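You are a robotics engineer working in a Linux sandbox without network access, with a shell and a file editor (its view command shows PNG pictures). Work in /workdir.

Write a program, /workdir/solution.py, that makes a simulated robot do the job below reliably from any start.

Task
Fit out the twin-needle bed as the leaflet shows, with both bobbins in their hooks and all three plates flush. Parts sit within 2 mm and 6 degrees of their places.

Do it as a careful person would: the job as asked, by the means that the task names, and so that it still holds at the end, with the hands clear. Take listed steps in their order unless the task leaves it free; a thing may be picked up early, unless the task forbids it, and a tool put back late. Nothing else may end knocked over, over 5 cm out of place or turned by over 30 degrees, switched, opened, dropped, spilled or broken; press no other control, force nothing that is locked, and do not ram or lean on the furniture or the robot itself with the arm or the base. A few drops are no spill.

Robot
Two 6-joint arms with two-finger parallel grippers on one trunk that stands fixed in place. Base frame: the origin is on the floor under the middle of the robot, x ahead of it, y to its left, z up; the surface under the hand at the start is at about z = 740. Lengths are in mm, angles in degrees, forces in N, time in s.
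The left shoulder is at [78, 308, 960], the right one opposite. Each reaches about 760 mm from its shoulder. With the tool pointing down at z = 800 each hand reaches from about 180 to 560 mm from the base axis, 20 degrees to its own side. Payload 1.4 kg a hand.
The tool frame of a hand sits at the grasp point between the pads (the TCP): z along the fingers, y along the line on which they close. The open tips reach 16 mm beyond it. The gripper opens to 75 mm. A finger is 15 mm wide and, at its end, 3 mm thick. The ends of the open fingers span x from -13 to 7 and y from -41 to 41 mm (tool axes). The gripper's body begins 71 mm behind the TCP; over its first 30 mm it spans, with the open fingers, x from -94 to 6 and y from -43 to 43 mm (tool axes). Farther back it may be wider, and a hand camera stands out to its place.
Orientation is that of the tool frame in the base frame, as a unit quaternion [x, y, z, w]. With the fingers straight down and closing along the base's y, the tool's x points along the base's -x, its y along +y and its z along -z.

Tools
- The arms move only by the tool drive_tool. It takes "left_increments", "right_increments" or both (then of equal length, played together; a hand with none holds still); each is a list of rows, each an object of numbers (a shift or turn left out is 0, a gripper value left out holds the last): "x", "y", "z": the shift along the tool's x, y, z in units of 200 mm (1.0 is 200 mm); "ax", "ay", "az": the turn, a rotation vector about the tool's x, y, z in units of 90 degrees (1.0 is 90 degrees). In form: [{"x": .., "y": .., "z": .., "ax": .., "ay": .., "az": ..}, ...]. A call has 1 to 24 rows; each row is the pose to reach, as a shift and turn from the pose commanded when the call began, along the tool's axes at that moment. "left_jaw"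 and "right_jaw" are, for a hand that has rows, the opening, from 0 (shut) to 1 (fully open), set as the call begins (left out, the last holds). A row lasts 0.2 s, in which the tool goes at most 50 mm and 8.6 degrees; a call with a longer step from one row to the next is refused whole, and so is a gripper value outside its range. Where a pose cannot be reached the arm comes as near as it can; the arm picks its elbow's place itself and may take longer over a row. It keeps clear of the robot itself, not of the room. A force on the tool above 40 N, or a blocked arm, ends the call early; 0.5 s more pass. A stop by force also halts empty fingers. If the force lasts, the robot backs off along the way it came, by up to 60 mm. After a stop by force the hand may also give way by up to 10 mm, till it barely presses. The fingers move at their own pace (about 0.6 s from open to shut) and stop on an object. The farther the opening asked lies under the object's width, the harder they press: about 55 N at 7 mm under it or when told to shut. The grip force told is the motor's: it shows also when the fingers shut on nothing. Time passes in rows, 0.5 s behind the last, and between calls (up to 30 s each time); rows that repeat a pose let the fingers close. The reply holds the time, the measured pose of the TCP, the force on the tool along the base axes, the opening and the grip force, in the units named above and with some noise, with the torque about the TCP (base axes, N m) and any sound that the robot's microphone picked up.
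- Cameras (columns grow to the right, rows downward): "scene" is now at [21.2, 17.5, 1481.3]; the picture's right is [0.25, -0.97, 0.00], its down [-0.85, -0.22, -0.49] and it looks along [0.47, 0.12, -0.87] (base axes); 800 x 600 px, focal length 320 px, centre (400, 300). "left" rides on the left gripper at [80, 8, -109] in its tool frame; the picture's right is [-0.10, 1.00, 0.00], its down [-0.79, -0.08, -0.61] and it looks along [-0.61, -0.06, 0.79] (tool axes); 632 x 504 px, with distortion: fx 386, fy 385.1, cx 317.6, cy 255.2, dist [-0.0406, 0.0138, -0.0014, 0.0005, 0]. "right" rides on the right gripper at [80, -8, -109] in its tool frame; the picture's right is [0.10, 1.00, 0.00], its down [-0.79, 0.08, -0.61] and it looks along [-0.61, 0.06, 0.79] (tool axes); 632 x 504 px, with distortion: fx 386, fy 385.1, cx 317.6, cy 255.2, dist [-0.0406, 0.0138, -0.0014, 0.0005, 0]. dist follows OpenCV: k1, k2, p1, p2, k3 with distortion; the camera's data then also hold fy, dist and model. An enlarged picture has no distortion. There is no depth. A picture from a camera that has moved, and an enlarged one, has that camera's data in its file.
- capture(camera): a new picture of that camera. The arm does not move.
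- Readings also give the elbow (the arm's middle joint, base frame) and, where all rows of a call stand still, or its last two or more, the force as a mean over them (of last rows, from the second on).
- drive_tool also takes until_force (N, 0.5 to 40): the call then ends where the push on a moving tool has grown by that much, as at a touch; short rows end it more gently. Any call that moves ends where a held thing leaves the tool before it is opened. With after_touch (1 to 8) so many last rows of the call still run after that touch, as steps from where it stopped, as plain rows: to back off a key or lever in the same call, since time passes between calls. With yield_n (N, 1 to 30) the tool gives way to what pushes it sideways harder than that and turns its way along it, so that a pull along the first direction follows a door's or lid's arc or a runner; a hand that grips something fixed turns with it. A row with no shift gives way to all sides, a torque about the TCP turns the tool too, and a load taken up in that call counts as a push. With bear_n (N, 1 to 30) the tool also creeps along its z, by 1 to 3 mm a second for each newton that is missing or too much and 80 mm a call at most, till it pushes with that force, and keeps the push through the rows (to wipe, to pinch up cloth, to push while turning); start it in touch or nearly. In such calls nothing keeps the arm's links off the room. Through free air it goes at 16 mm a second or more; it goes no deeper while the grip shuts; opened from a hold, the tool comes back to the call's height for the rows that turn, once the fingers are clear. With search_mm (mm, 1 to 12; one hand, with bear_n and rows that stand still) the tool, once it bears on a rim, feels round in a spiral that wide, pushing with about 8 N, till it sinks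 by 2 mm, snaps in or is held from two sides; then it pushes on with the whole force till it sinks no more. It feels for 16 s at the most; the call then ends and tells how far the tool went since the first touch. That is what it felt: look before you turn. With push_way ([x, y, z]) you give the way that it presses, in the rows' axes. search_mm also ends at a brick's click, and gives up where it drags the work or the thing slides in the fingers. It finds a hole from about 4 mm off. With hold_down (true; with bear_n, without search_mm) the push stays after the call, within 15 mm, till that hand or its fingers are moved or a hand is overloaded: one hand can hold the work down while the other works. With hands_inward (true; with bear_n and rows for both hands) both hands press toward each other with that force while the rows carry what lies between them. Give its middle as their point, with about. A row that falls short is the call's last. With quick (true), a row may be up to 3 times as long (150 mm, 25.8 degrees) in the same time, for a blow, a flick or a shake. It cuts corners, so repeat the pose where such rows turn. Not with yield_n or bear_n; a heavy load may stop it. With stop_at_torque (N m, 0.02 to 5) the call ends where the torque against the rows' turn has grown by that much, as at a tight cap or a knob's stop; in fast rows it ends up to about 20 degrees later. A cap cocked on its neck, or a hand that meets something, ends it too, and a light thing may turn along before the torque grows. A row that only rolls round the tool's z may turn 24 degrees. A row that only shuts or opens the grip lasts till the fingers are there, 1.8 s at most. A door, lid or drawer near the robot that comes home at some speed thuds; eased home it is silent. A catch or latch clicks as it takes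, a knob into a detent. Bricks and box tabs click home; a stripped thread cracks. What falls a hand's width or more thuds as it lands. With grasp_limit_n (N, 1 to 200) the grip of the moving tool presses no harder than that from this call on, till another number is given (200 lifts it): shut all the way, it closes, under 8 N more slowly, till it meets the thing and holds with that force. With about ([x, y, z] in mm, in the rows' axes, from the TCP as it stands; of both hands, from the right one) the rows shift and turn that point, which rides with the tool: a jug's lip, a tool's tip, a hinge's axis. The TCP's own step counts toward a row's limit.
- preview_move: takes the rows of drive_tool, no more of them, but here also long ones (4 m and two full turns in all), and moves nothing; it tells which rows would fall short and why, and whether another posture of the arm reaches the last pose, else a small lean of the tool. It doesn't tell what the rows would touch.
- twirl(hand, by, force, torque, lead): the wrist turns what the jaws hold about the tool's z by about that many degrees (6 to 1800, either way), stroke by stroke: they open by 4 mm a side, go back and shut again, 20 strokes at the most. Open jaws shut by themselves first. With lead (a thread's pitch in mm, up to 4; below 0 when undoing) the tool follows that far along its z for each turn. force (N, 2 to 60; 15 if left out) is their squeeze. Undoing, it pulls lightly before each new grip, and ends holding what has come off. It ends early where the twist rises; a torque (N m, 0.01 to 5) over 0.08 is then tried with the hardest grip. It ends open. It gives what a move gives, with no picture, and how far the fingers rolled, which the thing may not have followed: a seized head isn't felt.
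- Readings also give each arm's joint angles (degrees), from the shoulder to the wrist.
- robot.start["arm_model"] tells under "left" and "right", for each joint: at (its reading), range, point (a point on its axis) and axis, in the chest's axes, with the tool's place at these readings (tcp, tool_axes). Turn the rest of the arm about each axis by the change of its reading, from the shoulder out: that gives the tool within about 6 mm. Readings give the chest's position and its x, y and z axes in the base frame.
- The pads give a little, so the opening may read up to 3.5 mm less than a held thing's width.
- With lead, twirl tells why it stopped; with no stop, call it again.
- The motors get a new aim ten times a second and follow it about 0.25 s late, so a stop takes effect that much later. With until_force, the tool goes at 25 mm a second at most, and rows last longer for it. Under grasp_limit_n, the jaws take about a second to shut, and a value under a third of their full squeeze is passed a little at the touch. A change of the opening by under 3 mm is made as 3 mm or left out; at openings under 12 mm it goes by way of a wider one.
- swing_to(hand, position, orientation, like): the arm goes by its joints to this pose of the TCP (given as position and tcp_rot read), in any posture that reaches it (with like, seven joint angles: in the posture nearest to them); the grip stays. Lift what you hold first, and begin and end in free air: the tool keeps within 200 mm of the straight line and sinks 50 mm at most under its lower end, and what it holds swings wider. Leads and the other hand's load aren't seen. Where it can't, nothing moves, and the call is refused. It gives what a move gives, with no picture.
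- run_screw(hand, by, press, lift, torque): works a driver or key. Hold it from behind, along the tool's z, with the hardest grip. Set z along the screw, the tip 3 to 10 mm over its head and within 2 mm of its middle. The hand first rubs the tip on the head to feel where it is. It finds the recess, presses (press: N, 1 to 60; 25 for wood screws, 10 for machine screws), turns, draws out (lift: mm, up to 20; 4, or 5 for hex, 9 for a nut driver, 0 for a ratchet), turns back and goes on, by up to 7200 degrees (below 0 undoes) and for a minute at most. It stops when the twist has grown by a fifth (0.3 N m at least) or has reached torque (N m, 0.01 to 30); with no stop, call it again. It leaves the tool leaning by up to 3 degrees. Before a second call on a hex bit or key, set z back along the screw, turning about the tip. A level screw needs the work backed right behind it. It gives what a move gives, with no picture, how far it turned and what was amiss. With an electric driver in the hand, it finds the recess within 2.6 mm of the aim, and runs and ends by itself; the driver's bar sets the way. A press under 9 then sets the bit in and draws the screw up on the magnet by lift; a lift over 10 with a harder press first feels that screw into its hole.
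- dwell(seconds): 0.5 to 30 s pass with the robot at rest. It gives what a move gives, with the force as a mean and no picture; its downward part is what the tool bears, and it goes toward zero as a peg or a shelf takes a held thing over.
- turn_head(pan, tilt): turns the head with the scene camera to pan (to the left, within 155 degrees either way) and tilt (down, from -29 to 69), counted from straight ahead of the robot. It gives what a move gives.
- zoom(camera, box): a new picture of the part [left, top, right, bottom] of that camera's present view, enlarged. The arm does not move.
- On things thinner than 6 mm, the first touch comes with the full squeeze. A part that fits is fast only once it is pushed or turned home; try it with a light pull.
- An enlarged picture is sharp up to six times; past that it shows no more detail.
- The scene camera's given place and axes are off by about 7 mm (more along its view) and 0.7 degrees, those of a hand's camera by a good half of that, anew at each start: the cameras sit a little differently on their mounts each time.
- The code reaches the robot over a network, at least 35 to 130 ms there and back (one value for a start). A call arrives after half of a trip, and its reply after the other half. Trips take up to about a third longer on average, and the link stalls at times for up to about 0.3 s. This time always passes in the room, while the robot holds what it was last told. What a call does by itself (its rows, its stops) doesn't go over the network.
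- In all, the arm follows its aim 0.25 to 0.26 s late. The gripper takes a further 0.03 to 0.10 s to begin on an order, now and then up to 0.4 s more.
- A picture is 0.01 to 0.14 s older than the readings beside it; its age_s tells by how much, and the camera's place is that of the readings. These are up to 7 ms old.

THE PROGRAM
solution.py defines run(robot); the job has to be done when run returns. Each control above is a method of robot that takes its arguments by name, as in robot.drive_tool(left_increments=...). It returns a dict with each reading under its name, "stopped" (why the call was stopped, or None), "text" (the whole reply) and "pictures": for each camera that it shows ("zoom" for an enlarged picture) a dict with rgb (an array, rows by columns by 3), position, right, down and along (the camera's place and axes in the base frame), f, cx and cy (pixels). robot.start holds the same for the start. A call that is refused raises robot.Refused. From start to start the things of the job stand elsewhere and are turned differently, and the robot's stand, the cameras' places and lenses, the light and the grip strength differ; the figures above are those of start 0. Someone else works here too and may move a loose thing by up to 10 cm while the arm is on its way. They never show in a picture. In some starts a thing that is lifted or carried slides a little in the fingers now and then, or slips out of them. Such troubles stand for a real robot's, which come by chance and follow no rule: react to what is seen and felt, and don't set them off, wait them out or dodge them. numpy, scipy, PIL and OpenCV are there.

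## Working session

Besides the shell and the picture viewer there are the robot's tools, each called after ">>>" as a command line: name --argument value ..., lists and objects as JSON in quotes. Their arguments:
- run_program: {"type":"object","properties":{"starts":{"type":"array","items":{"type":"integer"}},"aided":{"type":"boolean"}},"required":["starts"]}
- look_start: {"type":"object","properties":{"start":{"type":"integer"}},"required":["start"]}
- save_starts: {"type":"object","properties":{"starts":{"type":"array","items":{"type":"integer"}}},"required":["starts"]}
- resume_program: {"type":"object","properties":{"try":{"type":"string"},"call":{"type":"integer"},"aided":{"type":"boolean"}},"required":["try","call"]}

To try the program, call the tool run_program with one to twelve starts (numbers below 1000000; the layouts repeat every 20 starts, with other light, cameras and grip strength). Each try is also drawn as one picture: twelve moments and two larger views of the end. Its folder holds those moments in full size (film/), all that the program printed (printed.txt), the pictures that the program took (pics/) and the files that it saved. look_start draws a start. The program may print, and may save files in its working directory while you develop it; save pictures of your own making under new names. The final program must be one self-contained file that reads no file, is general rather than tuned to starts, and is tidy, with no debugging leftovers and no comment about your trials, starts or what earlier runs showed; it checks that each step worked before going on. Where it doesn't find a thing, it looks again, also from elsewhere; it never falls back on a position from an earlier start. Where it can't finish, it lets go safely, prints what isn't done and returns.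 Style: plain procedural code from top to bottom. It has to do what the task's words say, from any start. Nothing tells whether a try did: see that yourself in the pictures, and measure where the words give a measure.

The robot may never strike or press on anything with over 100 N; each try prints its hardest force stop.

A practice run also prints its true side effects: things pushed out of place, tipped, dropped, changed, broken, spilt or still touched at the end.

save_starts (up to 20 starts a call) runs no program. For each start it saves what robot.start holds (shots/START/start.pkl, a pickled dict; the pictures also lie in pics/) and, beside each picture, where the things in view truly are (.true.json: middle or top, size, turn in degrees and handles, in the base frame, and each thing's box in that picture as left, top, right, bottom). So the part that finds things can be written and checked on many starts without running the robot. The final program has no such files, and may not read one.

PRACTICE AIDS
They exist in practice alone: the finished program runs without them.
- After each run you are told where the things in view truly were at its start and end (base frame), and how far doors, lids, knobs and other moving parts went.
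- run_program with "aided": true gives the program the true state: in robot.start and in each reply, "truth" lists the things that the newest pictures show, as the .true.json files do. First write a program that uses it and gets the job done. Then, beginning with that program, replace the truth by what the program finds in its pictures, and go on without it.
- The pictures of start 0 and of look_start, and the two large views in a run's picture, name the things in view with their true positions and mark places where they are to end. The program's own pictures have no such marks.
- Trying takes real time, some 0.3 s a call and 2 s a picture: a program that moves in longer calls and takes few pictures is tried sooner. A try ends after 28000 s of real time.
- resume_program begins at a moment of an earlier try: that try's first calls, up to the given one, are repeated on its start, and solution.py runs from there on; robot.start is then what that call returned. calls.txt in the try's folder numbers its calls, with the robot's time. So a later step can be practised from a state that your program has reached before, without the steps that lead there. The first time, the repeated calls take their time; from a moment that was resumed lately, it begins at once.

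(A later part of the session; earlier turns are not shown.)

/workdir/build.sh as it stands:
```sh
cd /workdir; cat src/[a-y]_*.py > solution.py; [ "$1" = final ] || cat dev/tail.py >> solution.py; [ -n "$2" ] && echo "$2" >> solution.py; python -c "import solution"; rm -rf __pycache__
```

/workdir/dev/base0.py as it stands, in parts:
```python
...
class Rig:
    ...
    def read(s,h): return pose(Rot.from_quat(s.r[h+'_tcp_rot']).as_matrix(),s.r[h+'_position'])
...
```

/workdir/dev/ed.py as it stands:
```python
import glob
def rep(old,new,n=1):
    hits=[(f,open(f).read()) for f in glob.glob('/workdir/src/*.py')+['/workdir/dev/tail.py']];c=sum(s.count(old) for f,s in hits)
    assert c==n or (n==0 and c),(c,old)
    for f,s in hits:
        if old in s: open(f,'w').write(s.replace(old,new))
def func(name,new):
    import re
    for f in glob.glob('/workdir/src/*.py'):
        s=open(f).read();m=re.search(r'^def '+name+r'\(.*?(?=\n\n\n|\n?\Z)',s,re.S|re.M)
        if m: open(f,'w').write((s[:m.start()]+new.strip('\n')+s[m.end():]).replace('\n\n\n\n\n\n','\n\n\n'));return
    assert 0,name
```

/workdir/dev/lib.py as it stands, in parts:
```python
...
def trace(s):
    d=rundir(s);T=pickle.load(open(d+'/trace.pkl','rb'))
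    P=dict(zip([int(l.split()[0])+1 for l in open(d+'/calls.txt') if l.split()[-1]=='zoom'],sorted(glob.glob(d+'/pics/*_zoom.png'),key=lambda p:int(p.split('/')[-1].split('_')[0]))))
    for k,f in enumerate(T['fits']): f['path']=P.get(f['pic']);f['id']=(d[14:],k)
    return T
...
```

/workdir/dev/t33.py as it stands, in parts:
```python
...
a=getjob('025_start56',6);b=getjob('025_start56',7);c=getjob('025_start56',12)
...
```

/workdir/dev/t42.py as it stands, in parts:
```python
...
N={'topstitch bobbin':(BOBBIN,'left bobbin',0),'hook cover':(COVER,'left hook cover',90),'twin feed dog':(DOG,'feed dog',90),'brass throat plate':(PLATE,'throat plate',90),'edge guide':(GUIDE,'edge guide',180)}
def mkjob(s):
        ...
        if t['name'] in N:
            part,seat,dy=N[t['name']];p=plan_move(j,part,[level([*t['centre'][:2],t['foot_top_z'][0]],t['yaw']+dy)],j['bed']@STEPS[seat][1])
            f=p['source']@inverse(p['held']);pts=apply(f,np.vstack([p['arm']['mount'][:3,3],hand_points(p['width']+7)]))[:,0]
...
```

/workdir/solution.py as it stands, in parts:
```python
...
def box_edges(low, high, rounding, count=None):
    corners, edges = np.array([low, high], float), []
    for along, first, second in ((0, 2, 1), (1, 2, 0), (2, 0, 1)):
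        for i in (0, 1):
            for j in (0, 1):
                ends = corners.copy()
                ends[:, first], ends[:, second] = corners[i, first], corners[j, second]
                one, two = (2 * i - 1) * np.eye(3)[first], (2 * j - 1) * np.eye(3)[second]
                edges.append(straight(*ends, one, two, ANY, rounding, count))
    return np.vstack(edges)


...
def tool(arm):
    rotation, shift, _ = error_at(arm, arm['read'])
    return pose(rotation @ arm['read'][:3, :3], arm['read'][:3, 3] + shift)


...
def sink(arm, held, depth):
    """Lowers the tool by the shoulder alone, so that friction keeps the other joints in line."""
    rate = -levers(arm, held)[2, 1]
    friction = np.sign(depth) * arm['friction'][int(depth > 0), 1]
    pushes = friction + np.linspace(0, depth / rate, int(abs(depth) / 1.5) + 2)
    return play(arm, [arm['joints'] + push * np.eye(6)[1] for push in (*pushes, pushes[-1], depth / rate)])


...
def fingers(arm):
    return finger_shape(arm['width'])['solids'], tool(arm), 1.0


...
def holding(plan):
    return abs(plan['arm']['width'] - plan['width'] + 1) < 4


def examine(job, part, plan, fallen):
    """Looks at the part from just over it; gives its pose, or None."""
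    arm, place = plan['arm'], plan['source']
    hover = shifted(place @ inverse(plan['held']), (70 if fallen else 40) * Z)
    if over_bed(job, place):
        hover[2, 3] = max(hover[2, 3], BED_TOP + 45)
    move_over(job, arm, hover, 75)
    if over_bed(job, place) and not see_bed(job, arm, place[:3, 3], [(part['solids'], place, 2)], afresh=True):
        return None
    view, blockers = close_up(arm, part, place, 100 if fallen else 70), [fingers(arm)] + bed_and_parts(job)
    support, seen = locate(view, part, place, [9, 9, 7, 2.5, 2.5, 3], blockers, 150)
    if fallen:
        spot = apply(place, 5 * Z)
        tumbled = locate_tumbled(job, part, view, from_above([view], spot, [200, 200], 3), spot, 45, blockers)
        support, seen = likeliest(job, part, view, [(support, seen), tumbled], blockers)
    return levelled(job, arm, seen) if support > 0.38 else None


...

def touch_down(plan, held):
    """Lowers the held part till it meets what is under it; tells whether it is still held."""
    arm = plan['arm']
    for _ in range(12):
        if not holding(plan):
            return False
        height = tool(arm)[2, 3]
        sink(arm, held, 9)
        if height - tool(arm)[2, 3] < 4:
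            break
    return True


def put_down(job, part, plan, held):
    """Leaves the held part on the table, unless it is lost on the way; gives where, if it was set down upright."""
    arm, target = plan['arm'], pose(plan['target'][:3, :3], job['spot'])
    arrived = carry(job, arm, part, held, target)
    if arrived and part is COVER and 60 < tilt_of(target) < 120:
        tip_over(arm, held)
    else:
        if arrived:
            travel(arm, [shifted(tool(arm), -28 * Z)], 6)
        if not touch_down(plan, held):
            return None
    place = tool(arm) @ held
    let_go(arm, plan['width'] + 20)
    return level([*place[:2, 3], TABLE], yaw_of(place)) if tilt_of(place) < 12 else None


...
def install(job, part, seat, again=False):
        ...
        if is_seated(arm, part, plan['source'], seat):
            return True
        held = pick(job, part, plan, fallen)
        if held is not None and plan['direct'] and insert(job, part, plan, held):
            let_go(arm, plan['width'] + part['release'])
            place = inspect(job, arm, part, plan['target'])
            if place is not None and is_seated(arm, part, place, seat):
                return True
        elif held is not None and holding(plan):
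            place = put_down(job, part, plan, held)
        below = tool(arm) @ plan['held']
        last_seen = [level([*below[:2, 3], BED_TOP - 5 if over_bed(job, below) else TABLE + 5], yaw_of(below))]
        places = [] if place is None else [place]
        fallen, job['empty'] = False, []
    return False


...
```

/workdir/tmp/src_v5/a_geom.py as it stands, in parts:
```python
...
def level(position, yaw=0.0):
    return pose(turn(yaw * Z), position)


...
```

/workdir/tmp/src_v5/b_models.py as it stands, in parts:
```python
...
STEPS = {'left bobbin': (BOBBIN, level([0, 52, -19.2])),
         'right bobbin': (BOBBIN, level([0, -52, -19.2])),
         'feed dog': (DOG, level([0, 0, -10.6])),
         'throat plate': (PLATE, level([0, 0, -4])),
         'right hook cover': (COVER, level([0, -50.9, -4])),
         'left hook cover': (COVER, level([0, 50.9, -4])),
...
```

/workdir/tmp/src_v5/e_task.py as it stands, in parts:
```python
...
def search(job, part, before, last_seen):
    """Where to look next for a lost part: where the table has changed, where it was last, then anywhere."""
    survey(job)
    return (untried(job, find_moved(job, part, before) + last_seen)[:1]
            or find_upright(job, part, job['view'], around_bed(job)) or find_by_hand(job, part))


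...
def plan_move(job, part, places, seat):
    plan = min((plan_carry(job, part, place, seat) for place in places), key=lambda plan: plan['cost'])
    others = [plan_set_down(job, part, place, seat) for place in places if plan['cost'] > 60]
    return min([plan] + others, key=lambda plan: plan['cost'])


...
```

View /workdir/tmp/a.png

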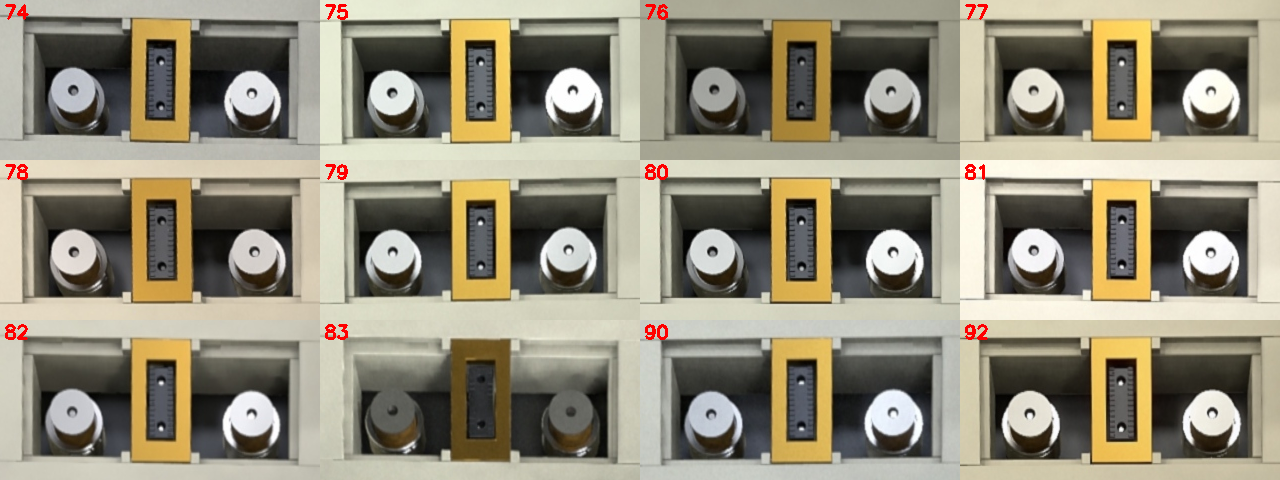

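```bash
cd /workdir && awk '$1>=473' runs/032_start83/trace.txt | grep -vE "pulse|anchor" | cut -c1-150 | head -150
```

```text
 473   748       #170 loc hook cover pic 474 sup 0.66 [-0.07 -0.17  0.8  -0.42 -0.23 -0.11]
 473   748       #171 loc hook cover pic 474 sup 0.72 [-0.11 -0.16  0.84 -0.51 -0.21 -0.11]
 473   748   inspect [-0.07 -0.17  0.8  -0.42 -0.23 -0.11]
 473   748     out 1.09
 473   748 installed True
 473   748 INSTALL edge guide
 474   755       travel left [310. 430. 960.] off [ 2.49  0.62  3.12  0.88 -0.93  0.21] w 31.9
 482   756  survey 7
 482   756  found edge guide [([438.0, -258.0, 747.0], 124, 0)]
 483   764       travel right [ 432.19 -262.36  806.11] off [-3.56 -1.88 -4.63 -0.25  0.92 -1.07] w 75.0
 484   764       #172 loc edge guide pic 485 sup 0.75 [-0.6   0.43 -0.15  1.67 -0.69  0.61]
 484   764   examined right ([438.0, -258.0, 747.0], 124, 0)
 484   764   PICK edge guide right cost 59 lean 38 w 53 [ 438. -258.  747.] 124 [545.  17. 800.] 90 tilt 0 0
 485   767       travel right [ 431.63 -262.    782.96] off [-0.87  3.07 -1.61  0.08  0.48  0.17] w 75.0
 486   767       #173 loc edge guide pic 487 sup 0.60 [-0.64  0.17  0.12  0.22 -0.15  0.06]
 486   767     miss 13.7 [  9.25  -2.95 -15.08   0.28  -0.66  -0.08]
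 487   769       travel right [ 430.99 -261.83  768.08] off [ 0.16  1.94 -1.21 -0.09  0.38  0.23] w 75.0
 489   770       #174 loc edge guide pic 490 sup 0.64 [-1.12 -0.3   0.36 -0.13 -0.2  -0.49]
 489   770     miss 0.8 [-1.25 -0.6   0.04  0.52 -0.65 -0.31]
 489   770     miss 0.8 [-1.25 -0.6   0.04  0.52 -0.65 -0.31]
 490   773     jaws 0 52.1 (0.0, 33.6)
 491   773       #175 loc edge guide pic 492 sup 0.60 [-0.15 -0.67  0.09 -0.25  0.08 -0.31]
 492   776       travel right [ 431.31 -261.44  778.52] off [ 0.48 -0.36  1.06  0.05  0.19 -0.01] w 52.1
 492   776   picked [-0.56  1.55  0.07 -0.74  0.01 -0.63]
 494   783       travel right [538.79  17.86 847.56] off [-3.3   0.25 -1.48 -0.23  0.57  0.1 ] w 52.1
 495   783       #176 loc edge guide pic 496 sup 0.67 [ 0.82  0.13  0.09  0.85 -0.01  0.75]
 496   783       #177 loc bed pic 497 sup 0.46 [ 1.72  3.94  5.31  1.63 -2.1   0.66]
 496   783       #178 loc bed pic 497 sup 0.56 [-1.45 -0.67 -0.06  0.32  0.07 -0.45]
 496   783     watch [-2.27 -1.9  26.08 -1.31  2.61  0.63]
 496   783     miss 2.7 [  5.51   4.35 -16.08   1.31  -2.61  -0.63]
 497   788       travel right [537.95  18.16 832.79] off [ 0.19 -3.5  -4.61 -0.37  0.58 -0.22] w 52.1
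 500   791       #179 loc edge guide pic 501 sup 0.63 [-0.21  0.49 -0.18 -0.03  0.14 -0.09]
 501   791       #180 loc bed pic 502 sup 0.66 [-0.05  0.05 -0.16  0.18  0.11  0.06]
 501   791       #181 loc bed pic 502 sup 0.66 [ 0.08 -0.05 -0.02  0.02 -0.    0.01]
 501   791     watch [ 0.53  0.9   9.44  0.45  0.63 -0.2 ]
 501   791     miss 1.2 [ 0.02 -0.48  0.36 -0.45 -0.63  0.2 ]
 503   793       #182 loc edge guide pic 504 sup 0.62 [-0.29  0.31  0.05 -0.02  0.06 -0.03]
 504   793       #183 loc bed pic 505 sup 0.66 [-0.3   0.14  0.31 -0.01 -0.02  0.  ]
 504   793       #184 loc bed pic 505 sup 0.66 [ 0. -0.  0.  0.  0.  0.]
 504   793     watch [0.62 0.49 9.42 0.26 0.61 0.18]
 504   793     miss 0.4 [-0.07 -0.08  0.38 -0.26 -0.61 -0.18]
 505   797     sink 10.4 -> [-0.18 -1.   -2.74 -0.18  0.18 -0.07]
 506   797       #185 loc edge guide pic 507 sup 0.61 [ 0.16  0.13 -0.15 -0.08  0.07  0.02]
 507   797       #186 loc bed pic 508 sup 0.73 [ 1.9  -1.25 -1.18 -0.02 -0.21  0.2 ]
 507   797       #187 loc bed pic 508 sup 0.73 [-0.05  0.03  0.02 -0.    0.01 -0.01]
 507   797     watch [-1.49  0.98  7.89  0.03  1.07 -0.06]
 507   797     out 7.61
 508   800     sink -7 -> [ 1.26  0.86  5.93  0.38 -0.41  0.06]
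 509   800       #188 loc edge guide pic 510 sup 0.64 [-2.54  0.17  0.54  0.06 -0.02  0.12]
 510   800       #189 loc bed pic 511 sup 0.65 [-1.62  1.09  1.24  0.04  0.21 -0.18]
 510   800       #190 loc bed pic 511 sup 0.65 [ 0.01 -0.02  0.    0.01  0.    0.  ]
 510   800     watch [ 3.26  1.05 11.28  0.42  0.44  0.3 ]
 510   800     miss 0.6 [-2.98 -0.84 -1.28 -0.42 -0.44 -0.3 ]
 515   807       #191 loc edge guide pic 516 sup 0.62 [-1.89 -0.03  0.69  0.04 -0.01  0.24]
 516   807       #192 loc bed pic 517 sup 0.66 [ 0.03 -0.19 -0.08 -0.07  0.03 -0.14]
 516   807       #193 loc bed pic 517 sup 0.65 [ 0.01  0.   -0.01 -0.   -0.   -0.01]
 516   807     watch [0.17 0.31 9.63 0.62 1.13 0.35]
 516   807     miss 0.9 [ 0.41  0.13  0.17 -0.62 -1.13 -0.35]
 517   811     sink 10.6 -> [-0.62 -0.65 -4.07 -0.21  0.25  0.06]
 518   811       #194 loc edge guide pic 519 sup 0.62 [-1.12 -0.18  0.73 -0.15 -0.12 -0.19]
 519   811       #195 loc bed pic 520 sup 0.67 [ 0.81 -0.65 -0.85 -0.04 -0.09  0.09]
 519   811       #196 loc bed pic 520 sup 0.67 [ 0.02 -0.01 -0.01  0.   -0.    0.01]
 519   811     watch [-1.32  0.22  6.66  0.31  1.36  0.12]
 519   811     out 6.65
 520   814     sink -7 -> [ 0.5   0.65  3.35  0.2  -0.26  0.05]
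 521   814       #197 loc edge guide pic 522 sup 0.62 [-1.24 -0.21 -0.08  0.09  0.1   0.04]
 522   814       #198 loc bed pic 523 sup 0.66 [-0.69  0.4   0.73  0.07  0.03 -0.01]
 522   814       #199 loc bed pic 523 sup 0.66 [-0.04  0.02  0.   -0.01  0.01 -0.01]
 522   814     watch [-0.97  0.29  9.17  0.53  1.16  0.23]
 522   814     miss 0.4 [ 0.79 -0.43  0.83 -0.53 -1.16 -0.23]
 527   821       #200 loc edge guide pic 528 sup 0.63 [-1.5   0.31  0.7  -0.3   0.17 -0.56]
 528   821       #201 loc bed pic 529 sup 0.65 [-0.04  0.44  0.25  0.03  0.02  0.03]
 528   821       #202 loc bed pic 529 sup 0.65 [ 0.01 -0.01 -0.    0.   -0.    0.01]
 528   821     watch [ 0.76  0.6   9.97  0.29  0.85 -0.14]
 528   821     miss 0.6 [-0.09 -0.09 -0.17 -0.29 -0.85  0.14]
 529   825     sink 11.0 -> [ 0.25 -0.58 -4.15 -0.16  0.18  0.03]
 530   825       #203 loc edge guide pic 531 sup 0.61 [-1.15 -0.15  0.41  0.09 -0.01  0.32]
 531   825       #204 loc bed pic 532 sup 0.67 [ 0.77 -1.21 -1.31 -0.04 -0.07  0.07]
 531   825       #205 loc bed pic 532 sup 0.68 [ 0.1  -0.05 -0.04  0.01 -0.02  0.02]
 531   825     watch [-0.24  1.18  7.23  0.24  1.09  0.11]
 531   825     out 7.59
 532   828     sink -7 -> [ 1.51  0.98  5.61  0.37 -0.52 -0.03]
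 533   828       #206 loc edge guide pic 534 sup 0.63 [-1.99  0.3   0.52  0.    0.06  0.09]
 534   828       #207 loc bed pic 535 sup 0.65 [-0.99  1.26  1.5   0.06  0.09 -0.09]
 534   828       #208 loc bed pic 535 sup 0.65 [ 0.01 -0.01 -0.    0.    0.   -0.  ]
 534   828     watch [ 2.6   1.31 11.01  0.55  0.54  0.27]
 534   828     miss 0.5 [-2.37 -1.14 -1.01 -0.55 -0.54 -0.27]
 543   841       #209 loc edge guide pic 544 sup 0.62 [-1.84 -0.01  0.69 -0.02 -0.03 -0.05]
 544   841       #210 loc bed pic 545 sup 0.66 [-0.14 -0.28 -0.03 -0.03  0.01 -0.08]
 544   841       #211 loc bed pic 545 sup 0.66 [ 0.02  0.01 -0.01 -0.01  0.   -0.01]
 544   841     watch [0.7  0.79 9.69 0.78 0.9  0.06]
 544   841     miss 0.8 [-0.1  -0.34  0.11 -0.78 -0.9  -0.06]
 545   845     sink 10.7 -> [-0.52 -0.62 -3.85 -0.22  0.31  0.08]
 546   845       #212 loc edge guide pic 547 sup 0.60 [-1.48  0.05  0.68 -0.15  0.03 -0.18]
 547   845       #213 loc bed pic 548 sup 0.68 [ 0.45 -0.2  -0.76 -0.07 -0.06  0.08]
 547   845       #214 loc bed pic 548 sup 0.68 [ 0.08 -0.03 -0.03 -0.   -0.01  0.01]
 547   845     watch [-0.56  0.52  6.66  0.49  1.31 -0.13]
 547   845     out 7.05
 549   851     wiggle [ 0.7 -0.7 -2.2] -> [ 1.69 -1.94  0.05 -0.34 -0.24 -0.44]
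 550   851       #215 loc edge guide pic 551 sup 0.61 [-1.46  0.5   0.69 -0.05 -0.07 -0.01]
 551   851       #216 loc bed pic 552 sup 0.66 [-0.2   0.17  0.62  0.06 -0.01 -0.05]
 551   851       #217 loc bed pic 552 sup 0.65 [ 0.02 -0.01  0.    0.01  0.    0.  ]
 551   851     watch [ 1.42 -1.16  6.29  0.04  0.99 -0.54]
 551   851     out 7.19
 552   854     sink -7 -> [ 2.15  0.91  9.73  0.77 -0.75  0.12]
 553   854       #218 loc edge guide pic 554 sup 0.67 [-0.55  0.16  0.02 -0.4  -0.08 -0.47]
 554   854       #219 loc bed pic 555 sup 0.63 [-0.1   0.02 -0.13 -0.02  0.1   0.02]
 554   854       #220 loc bed pic 555 sup 0.63 [ 0.  0. -0.  0.  0. -0.]
 554   854     watch [ 1.9   0.15 16.71  0.43  0.07 -0.9 ]
 554   854     miss 1.1 [-0.47  0.93 -6.71 -0.43 -0.07  0.9 ]
 555   857       travel right [537.77  18.09 832.8 ] off [-1.13 -2.11 -3.   -0.22  0.71 -0.19] w 52.1
 564   868       #221 loc edge guide pic 565 sup 0.62 [-0.23  0.08 -0.07 -0.01  0.08 -0.04]
 565   868       #222 loc bed pic 566 sup 0.66 [ 0.05 -0.14  0.15  0.03 -0.03 -0.04]
 565   868       #223 loc bed pic 566 sup 0.65 [-0.04  0.02  0.04  0.01  0.01 -0.02]
 565   868     watch [-0.45 -0.09  7.4   0.69  0.22  0.09]
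 565   868     miss 1.8 [ 0.52  0.15  2.4  -0.69 -0.22 -0.09]
 566   871     sink -3.4 -> [ 1.27  0.77  6.19  0.47 -0.57  0.1 ]
 574   882       #224 loc edge guide pic 575 sup 0.64 [-0.29  0.07  0.12 -0.14  0.03 -0.16]
 575   882       #225 loc bed pic 576 sup 0.65 [ 0.19 -0.12  0.14  0.05  0.02  0.05]
 575   882       #226 loc bed pic 576 sup 0.64 [ 0.03 -0.01 -0.03 -0.01 -0.01  0.02]
 575   882     watch [ 0.37  0.68  9.75  0.72 -0.08  0.08]
 575   882     miss 0.6 [ 0.24 -0.22  0.05 -0.72  0.08 -0.08]
 576   885     sink 10.7 -> [-0.48 -0.44 -3.34 -0.1   0.23  0.09]
 577   885       #227 loc edge guide pic 578 sup 0.64 [ 0.03  0.23  0.21  0.04 -0.07  0.35]
 578   885       #228 loc bed pic 579 sup 0.67 [-0.26  0.27 -0.49 -0.04  0.02 -0.02]
 578   885       #229 loc bed pic 579 sup 0.68 [ 0.15 -0.04 -0.06 -0.02 -0.01 -0.02]
 578   885     watch [-0.14  0.17  7.16  0.72  0.08  0.56]
 578   885     out 7.46
 580   892     wiggle [ 0.6 -0.8 -2.2] -> [ 1.81 -1.06 -6.41 -0.21 -0.14 -0.35]
 581   892       #230 loc edge guide pic 582 sup 0.61 [-0.2   0.28 -0.06 -0.31  0.05 -0.58]
 582   892       #231 loc bed pic 583 sup 0.67 [-0.15 -0.32  0.42  0.05 -0.06 -0.01]
 582   892       #232 loc bed pic 583 sup 0.67 [-0.02  0.    0.01  0.    0.   -0.  ]
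 582   892     watch [ 1.87 -0.41  0.31  0.15  0.04 -0.36]
 582   892     out 1.13
 582   892   inserted True
 583   895     jaws 69 69.1 (0.1, 0.0)
 584   898       travel right [539.63  17.32 841.27] off [-1.11 -0.48 -2.5  -0.19  0.25 -0.11] w 69.1
 585   898       #233 loc bed pic 586 sup 0.69 [ 0.67 -0.16  0.04  0.03 -0.06  0.19]
 585   898       #234 loc bed pic 586 sup 0.68 [ 0.02 -0.01  0.04  0.01  0.02 -0.05]
 586   898       #235 loc edge guide pic 587 sup 0.64 [ 0.9  -0.24 -0.01 -0.25  0.43 -0.38]
 586   898       #236 loc edge guide pic 587 sup 0.65 [ 1.05 -0.26 -0.09 -0.27  0.4  -0.36]
 586   898   inspect [ 0.9  -0.24 -0.01 -0.25  0.43 -0.38]
 586   898     out 0.67
 586   898 installed True
 587   905       travel right [ 310. -430.  960.] off [ 0.95  2.32 -3.83  0.42  0.51 -0.06] w 69.1
 595   906  survey 8
 595   906       #237 loc throat plate pic -1 sup 0.59 [-0.43 -0.45  0.89  0.26 -1.37  0.26]
 595   906 still_home True
 595   906       #238 loc hook cover pic -1 sup 0.59 [-1.   -0.44  1.67 -0.13 -1.55  0.03]
 595   906 still_home True
```

```bash
cd /workdir/dev && cat > t43.py <<'E'
import glob,re,numpy as np
tot={}
for d in sorted(glob.glob('../runs/*/trace.txt')):
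    if int(d.split('/')[2][:3])<15: continue
    cur=None
    for l in open(d):
        if 'PICK' in l: m=re.search(r'PICK (.*) (left|right).*lean (\d+) w (\d+)',l);name=m[1];cur=[];info=f'{m[2][0]}{m[3]} w{m[4]}';last=None;w=None
        elif cur is None: continue
        elif ' loc '+name in l: last=np.array(re.search(r'\[(.*)\]',l)[1].split(),float)
        elif ' sink ' in l and float(l.split()[3])>4.01 and float(l.split()[3])!=9: cur.append(['%.1f'%(np.linalg.norm(last[:3])*-np.sign(last[2]))])
        elif ' watch [' in l and cur and len(cur[-1])==1: v=np.array(re.search(r'\[(.*)\]',l)[1].split(),float);cur[-1].append('(%.1f,%.1f,%.1f)'%tuple(v[:3]))
        elif ' wiggle ' in l and cur: cur[-1].append('w')
        elif 'inserted' in l:
            if cur: tot.setdefault(name,[]).append(len(cur))
            if len(cur)>1 and name in('bobbin','feed dog','edge guide'): print(d.split('/')[2],name[-5:],info,' '.join(''.join(c) for c in cur),l.split()[-1])
            cur=None
for k,v in tot.items(): print(k,np.bincount(v))
E
python t43.py
```

```text
015_start20 obbin l30 w26 -4.7(-0.2,0.4,7.2) -2.5(-0.1,-0.0,8.3)w True
015_start23 d dog l38 w14 0.0(1.4,-0.4,8.3) -4.3(0.4,-0.2,2.4) True
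015_start23 d dog l38 w14 0.2(0.4,-0.1,8.2) -2.0(-0.4,0.1,7.3)w True
015_start23 guide r34 w53 -0.6(0.0,0.5,6.5) 0.6(-0.3,-0.7,0.9) True
015_start32 d dog r42 w14 0.4(2.5,2.2,8.6) -4.0(0.7,-0.1,0.2) True
017_start21 d dog l26 w14 -1.5(-0.2,-0.1,6.3) 1.0(0.9,-0.1,7.8) 0.4(-0.1,0.0,1.4) True
018_start28 obbin r34 w26 -0.6(0.1,0.2,6.5) 2.2(1.2,0.4,10.6) -0.9(-0.1,-0.2,8.4)w True
018_start29 d dog l30 w14 -0.6(0.6,0.2,7.7) -0.7(-0.6,0.2,0.5) True
018_start30 obbin r38 w26 0.3(1.8,1.4,9.3) -2.8(0.5,0.1,8.3)ww True
018_start30 d dog l38 w14 -1.2(-0.7,0.1,7.2) -0.7(0.1,0.1,7.6)ww -1.6(0.3,-0.2,7.3)ww True
018_start31 d dog l14 w14 -0.6(-0.1,0.4,6.1) 1.3(-1.3,0.3,1.2) True
019_start41 guide r26 w53 -0.2(-0.3,-0.3,6.2) 1.1(-1.2,-0.7,3.4) True
019_start42 guide l30 w53 -1.0(0.0,0.4,6.1) 1.7(0.8,-0.2,7.8) -0.5(0.3,0.3,5.9) 2.1(0.5,0.2,8.0) False
019_start42 guide l30 w53 -0.6(0.0,0.5,6.1) 1.7(0.1,0.1,7.5) 0.7(-0.2,0.3,2.7) True
023_start66 d dog l26 w14 -2.5(-0.3,-0.2,6.0)ww 1.1(0.1,0.1,-0.2) True
025_start61 d dog l26 w14 -0.8(0.8,-0.1,7.8)ww -0.4(-0.8,0.2,0.5) True
032_start83 guide r38 w53 -0.4(-1.5,1.0,7.9) -2.0(-1.3,0.2,6.7) -1.7(-0.2,1.2,7.2) -2.0(-0.6,0.5,6.7)w -0.3(-0.1,0.2,7.2)w True
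032_start90 d dog l38 w14 0.5(0.1,-0.5,7.7)ww 1.3(-0.1,-0.1,6.8)w True
bobbin [ 0 93  2  1]
feed dog [ 0 43  8  2]
throat plate [ 0 46  1]
hook cover [ 0 96  2  2]
edge guide [ 0 40  2  1  1  1]
```

```bash
cd /workdir/dev && cat > t44.py <<'E'
from t42 import *
for s,bx,by in((12,650,60),(12,650,10),(2,650,110),(12,600,-40),(19,550,-40),(11,550,260),(11,500,210),(10,600,160),(16,500,110)):
    j,th=mkjob(s);o=[];true=np.array({12:(600,10),2:(600,60),19:(550,10),11:(550,210),10:(600,60),16:(550,110)}[s]);d=np.array([bx,by])-true
    j['bed']=level([bx,by,800]);j['spot']=np.array([min(370,bx-150),20,740.])
    for t in sorted(th,key=lambda t:t['name']):
        if t['name'] in N:
            part,seat,dy=N[t['name']]
            for seat in {seat,seat.replace('left','right')}:
                p=plan_move(j,part,[level([*(t['centre'][:2]+d),t['foot_top_z'][0]],t['yaw']+dy)],j['bed']@STEPS[seat][1])
                o.append('%s %s%s%.0f'%(seat[0]+seat.split()[-1][:3],p.get('arm',{'hand':'?'})['hand'][0],'' if p.get('direct') else '*',p['cost']))
    print(s,bx,by,*o,sep=' | ')
E
python t44.py
```

```text
12 | 650 | 60 | tpla l87 | egui r71 | rcov l162 | lcov l64 | rcov l*433 | lcov l*86 | lbob r*85 | rbob r140 | lbob r*114 | rbob r140 | fdog r*105
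12 | 650 | 10 | tpla l133 | egui r39 | rcov l*123 | lcov l95 | rcov l*137 | lcov l*118 | lbob r*115 | rbob r97 | lbob r*140 | rbob r97 | fdog r328
2 | 650 | 110 | tpla l57 | egui l35 | rcov l96 | lcov l47 | rcov l*111 | lcov l*64 | lbob l52 | rbob l76 | lbob r*62 | rbob r*97 | fdog r*75
12 | 600 | -40 | tpla r40 | egui r13 | rcov l*42 | lcov l68 | rcov l*49 | lcov l*85 | lbob r50 | rbob r28 | lbob r50 | rbob r27 | fdog r52
19 | 550 | -40 | tpla r35 | egui r3 | rcov l*28 | lcov l33 | rcov l*28 | lcov l33 | lbob r22 | rbob r11 | lbob r22 | rbob r11 | fdog r28
11 | 550 | 260 | tpla l5 | egui l3 | rcov l7 | lcov l5 | rcov l21 | lcov l20 | lbob l1 | rbob l2 | lbob l14 | rbob l13 | fdog l5
11 | 500 | 210 | tpla l6 | egui l5 | rcov l6 | lcov l6 | rcov l7 | lcov l6 | lbob l0 | rbob l0 | lbob l10 | rbob l9 | fdog l5
10 | 600 | 160 | tpla l22 | egui l17 | rcov l30 | lcov l21 | rcov l30 | lcov l21 | lbob r*37 | rbob r*40 | lbob r*43 | rbob r*46 | fdog r*36
16 | 500 | 110 | tpla linf | egui l17 | rcov l10 | lcov l6 | rcov l10 | lcov l6 | lbob l36 | rbob r21 | lbob r*16 | rbob r20 | fdog l30
```

```bash
cd /workdir && sh build.sh final && wc solution.py && awk 'length>120' solution.py | wc -l && python - <<'E'
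import ast,re,collections
s=open('solution.py').read();t=ast.parse(s)
names=collections.Counter(n.id for n in ast.walk(t) if isinstance(n,ast.Name) and isinstance(n.ctx,ast.Load))
for n in t.body:
    if isinstance(n,ast.FunctionDef):
        if not names[n.name]: print('unused fn',n.name)
        loads={m.id for m in ast.walk(n) if isinstance(m,ast.Name) and isinstance(m.ctx,ast.Load)}
        st={m.id for m in ast.walk(n) if isinstance(m,ast.Name) and isinstance(m.ctx,ast.Store)}|{a.arg for a in n.args.args}
        if st-loads-{'_'}: print(n.name,'unused',st-loads-{'_'})
    elif isinstance(n,ast.Assign):
        for m in ast.walk(n.targets[0]):
            if isinstance(m,ast.Name) and not names[m.id]: print('unused const',m.id)
print(re.findall(r'.*(?:open\(|print\(|truth|pickle|imwrite|TEST|sleep).*',s))
E
grep -n -i -E "start [0-9]|trial|earlier|debug" solution.py; rm -rf __pycache__
```

```text
 1362  9068 66195 solution.py
0
box_edges unused {'along'}
unused fn run
["        print('The bed could not be made out.')", "    print('Not fitted: ' + ', '.join(missing) if missing else 'The bed is fitted out.')"]
```

```bash
cd /workdir/dev && python - <<'E'
from ed import *
rep("for along, first, second in ((0, 2, 1), (1, 2, 0), (2, 0, 1)):","for first, second in ((2, 1), (2, 0), (0, 1)):")
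func('touch_down','''
def touch_down(arm, held):
    """Lowers the held part till it meets what is under it; tells whether it is still in the fingers."""
    for _ in range(12):
        if shut_on_nothing(arm):
            return False
        height = tool(arm)[2, 3]
        sink(arm, held, 9)
        if height - tool(arm)[2, 3] < 4:
            break
    return True
''')
rep("if not touch_down(plan, held):","if not touch_down(arm, held):")
rep("elif held is not None and holding(plan):\n            place = put_down","elif held is not None and not shut_on_nothing(arm):\n            place = put_down")
rep('''def examine(job''','''def shut_on_nothing(arm):
    return arm['width'] < 2


def examine(job''')
E
cd .. && sh build.sh final && cp solution.py tmp/final_v6.py && rm -rf tmp/src_v6 && cp -r src tmp/src_v6 && diff tmp/final_v4.py solution.py | grep -c '^[<>]'; tail -5 solution.py
```

```text
118
        print('The bed could not be made out.')
    for arm in job['arms']:
        park(arm)
    missing = [name for name in STEPS if name not in job['fitted']]
    print('Not fitted: ' + ', '.join(missing) if missing else 'The bed is fitted out.')
```

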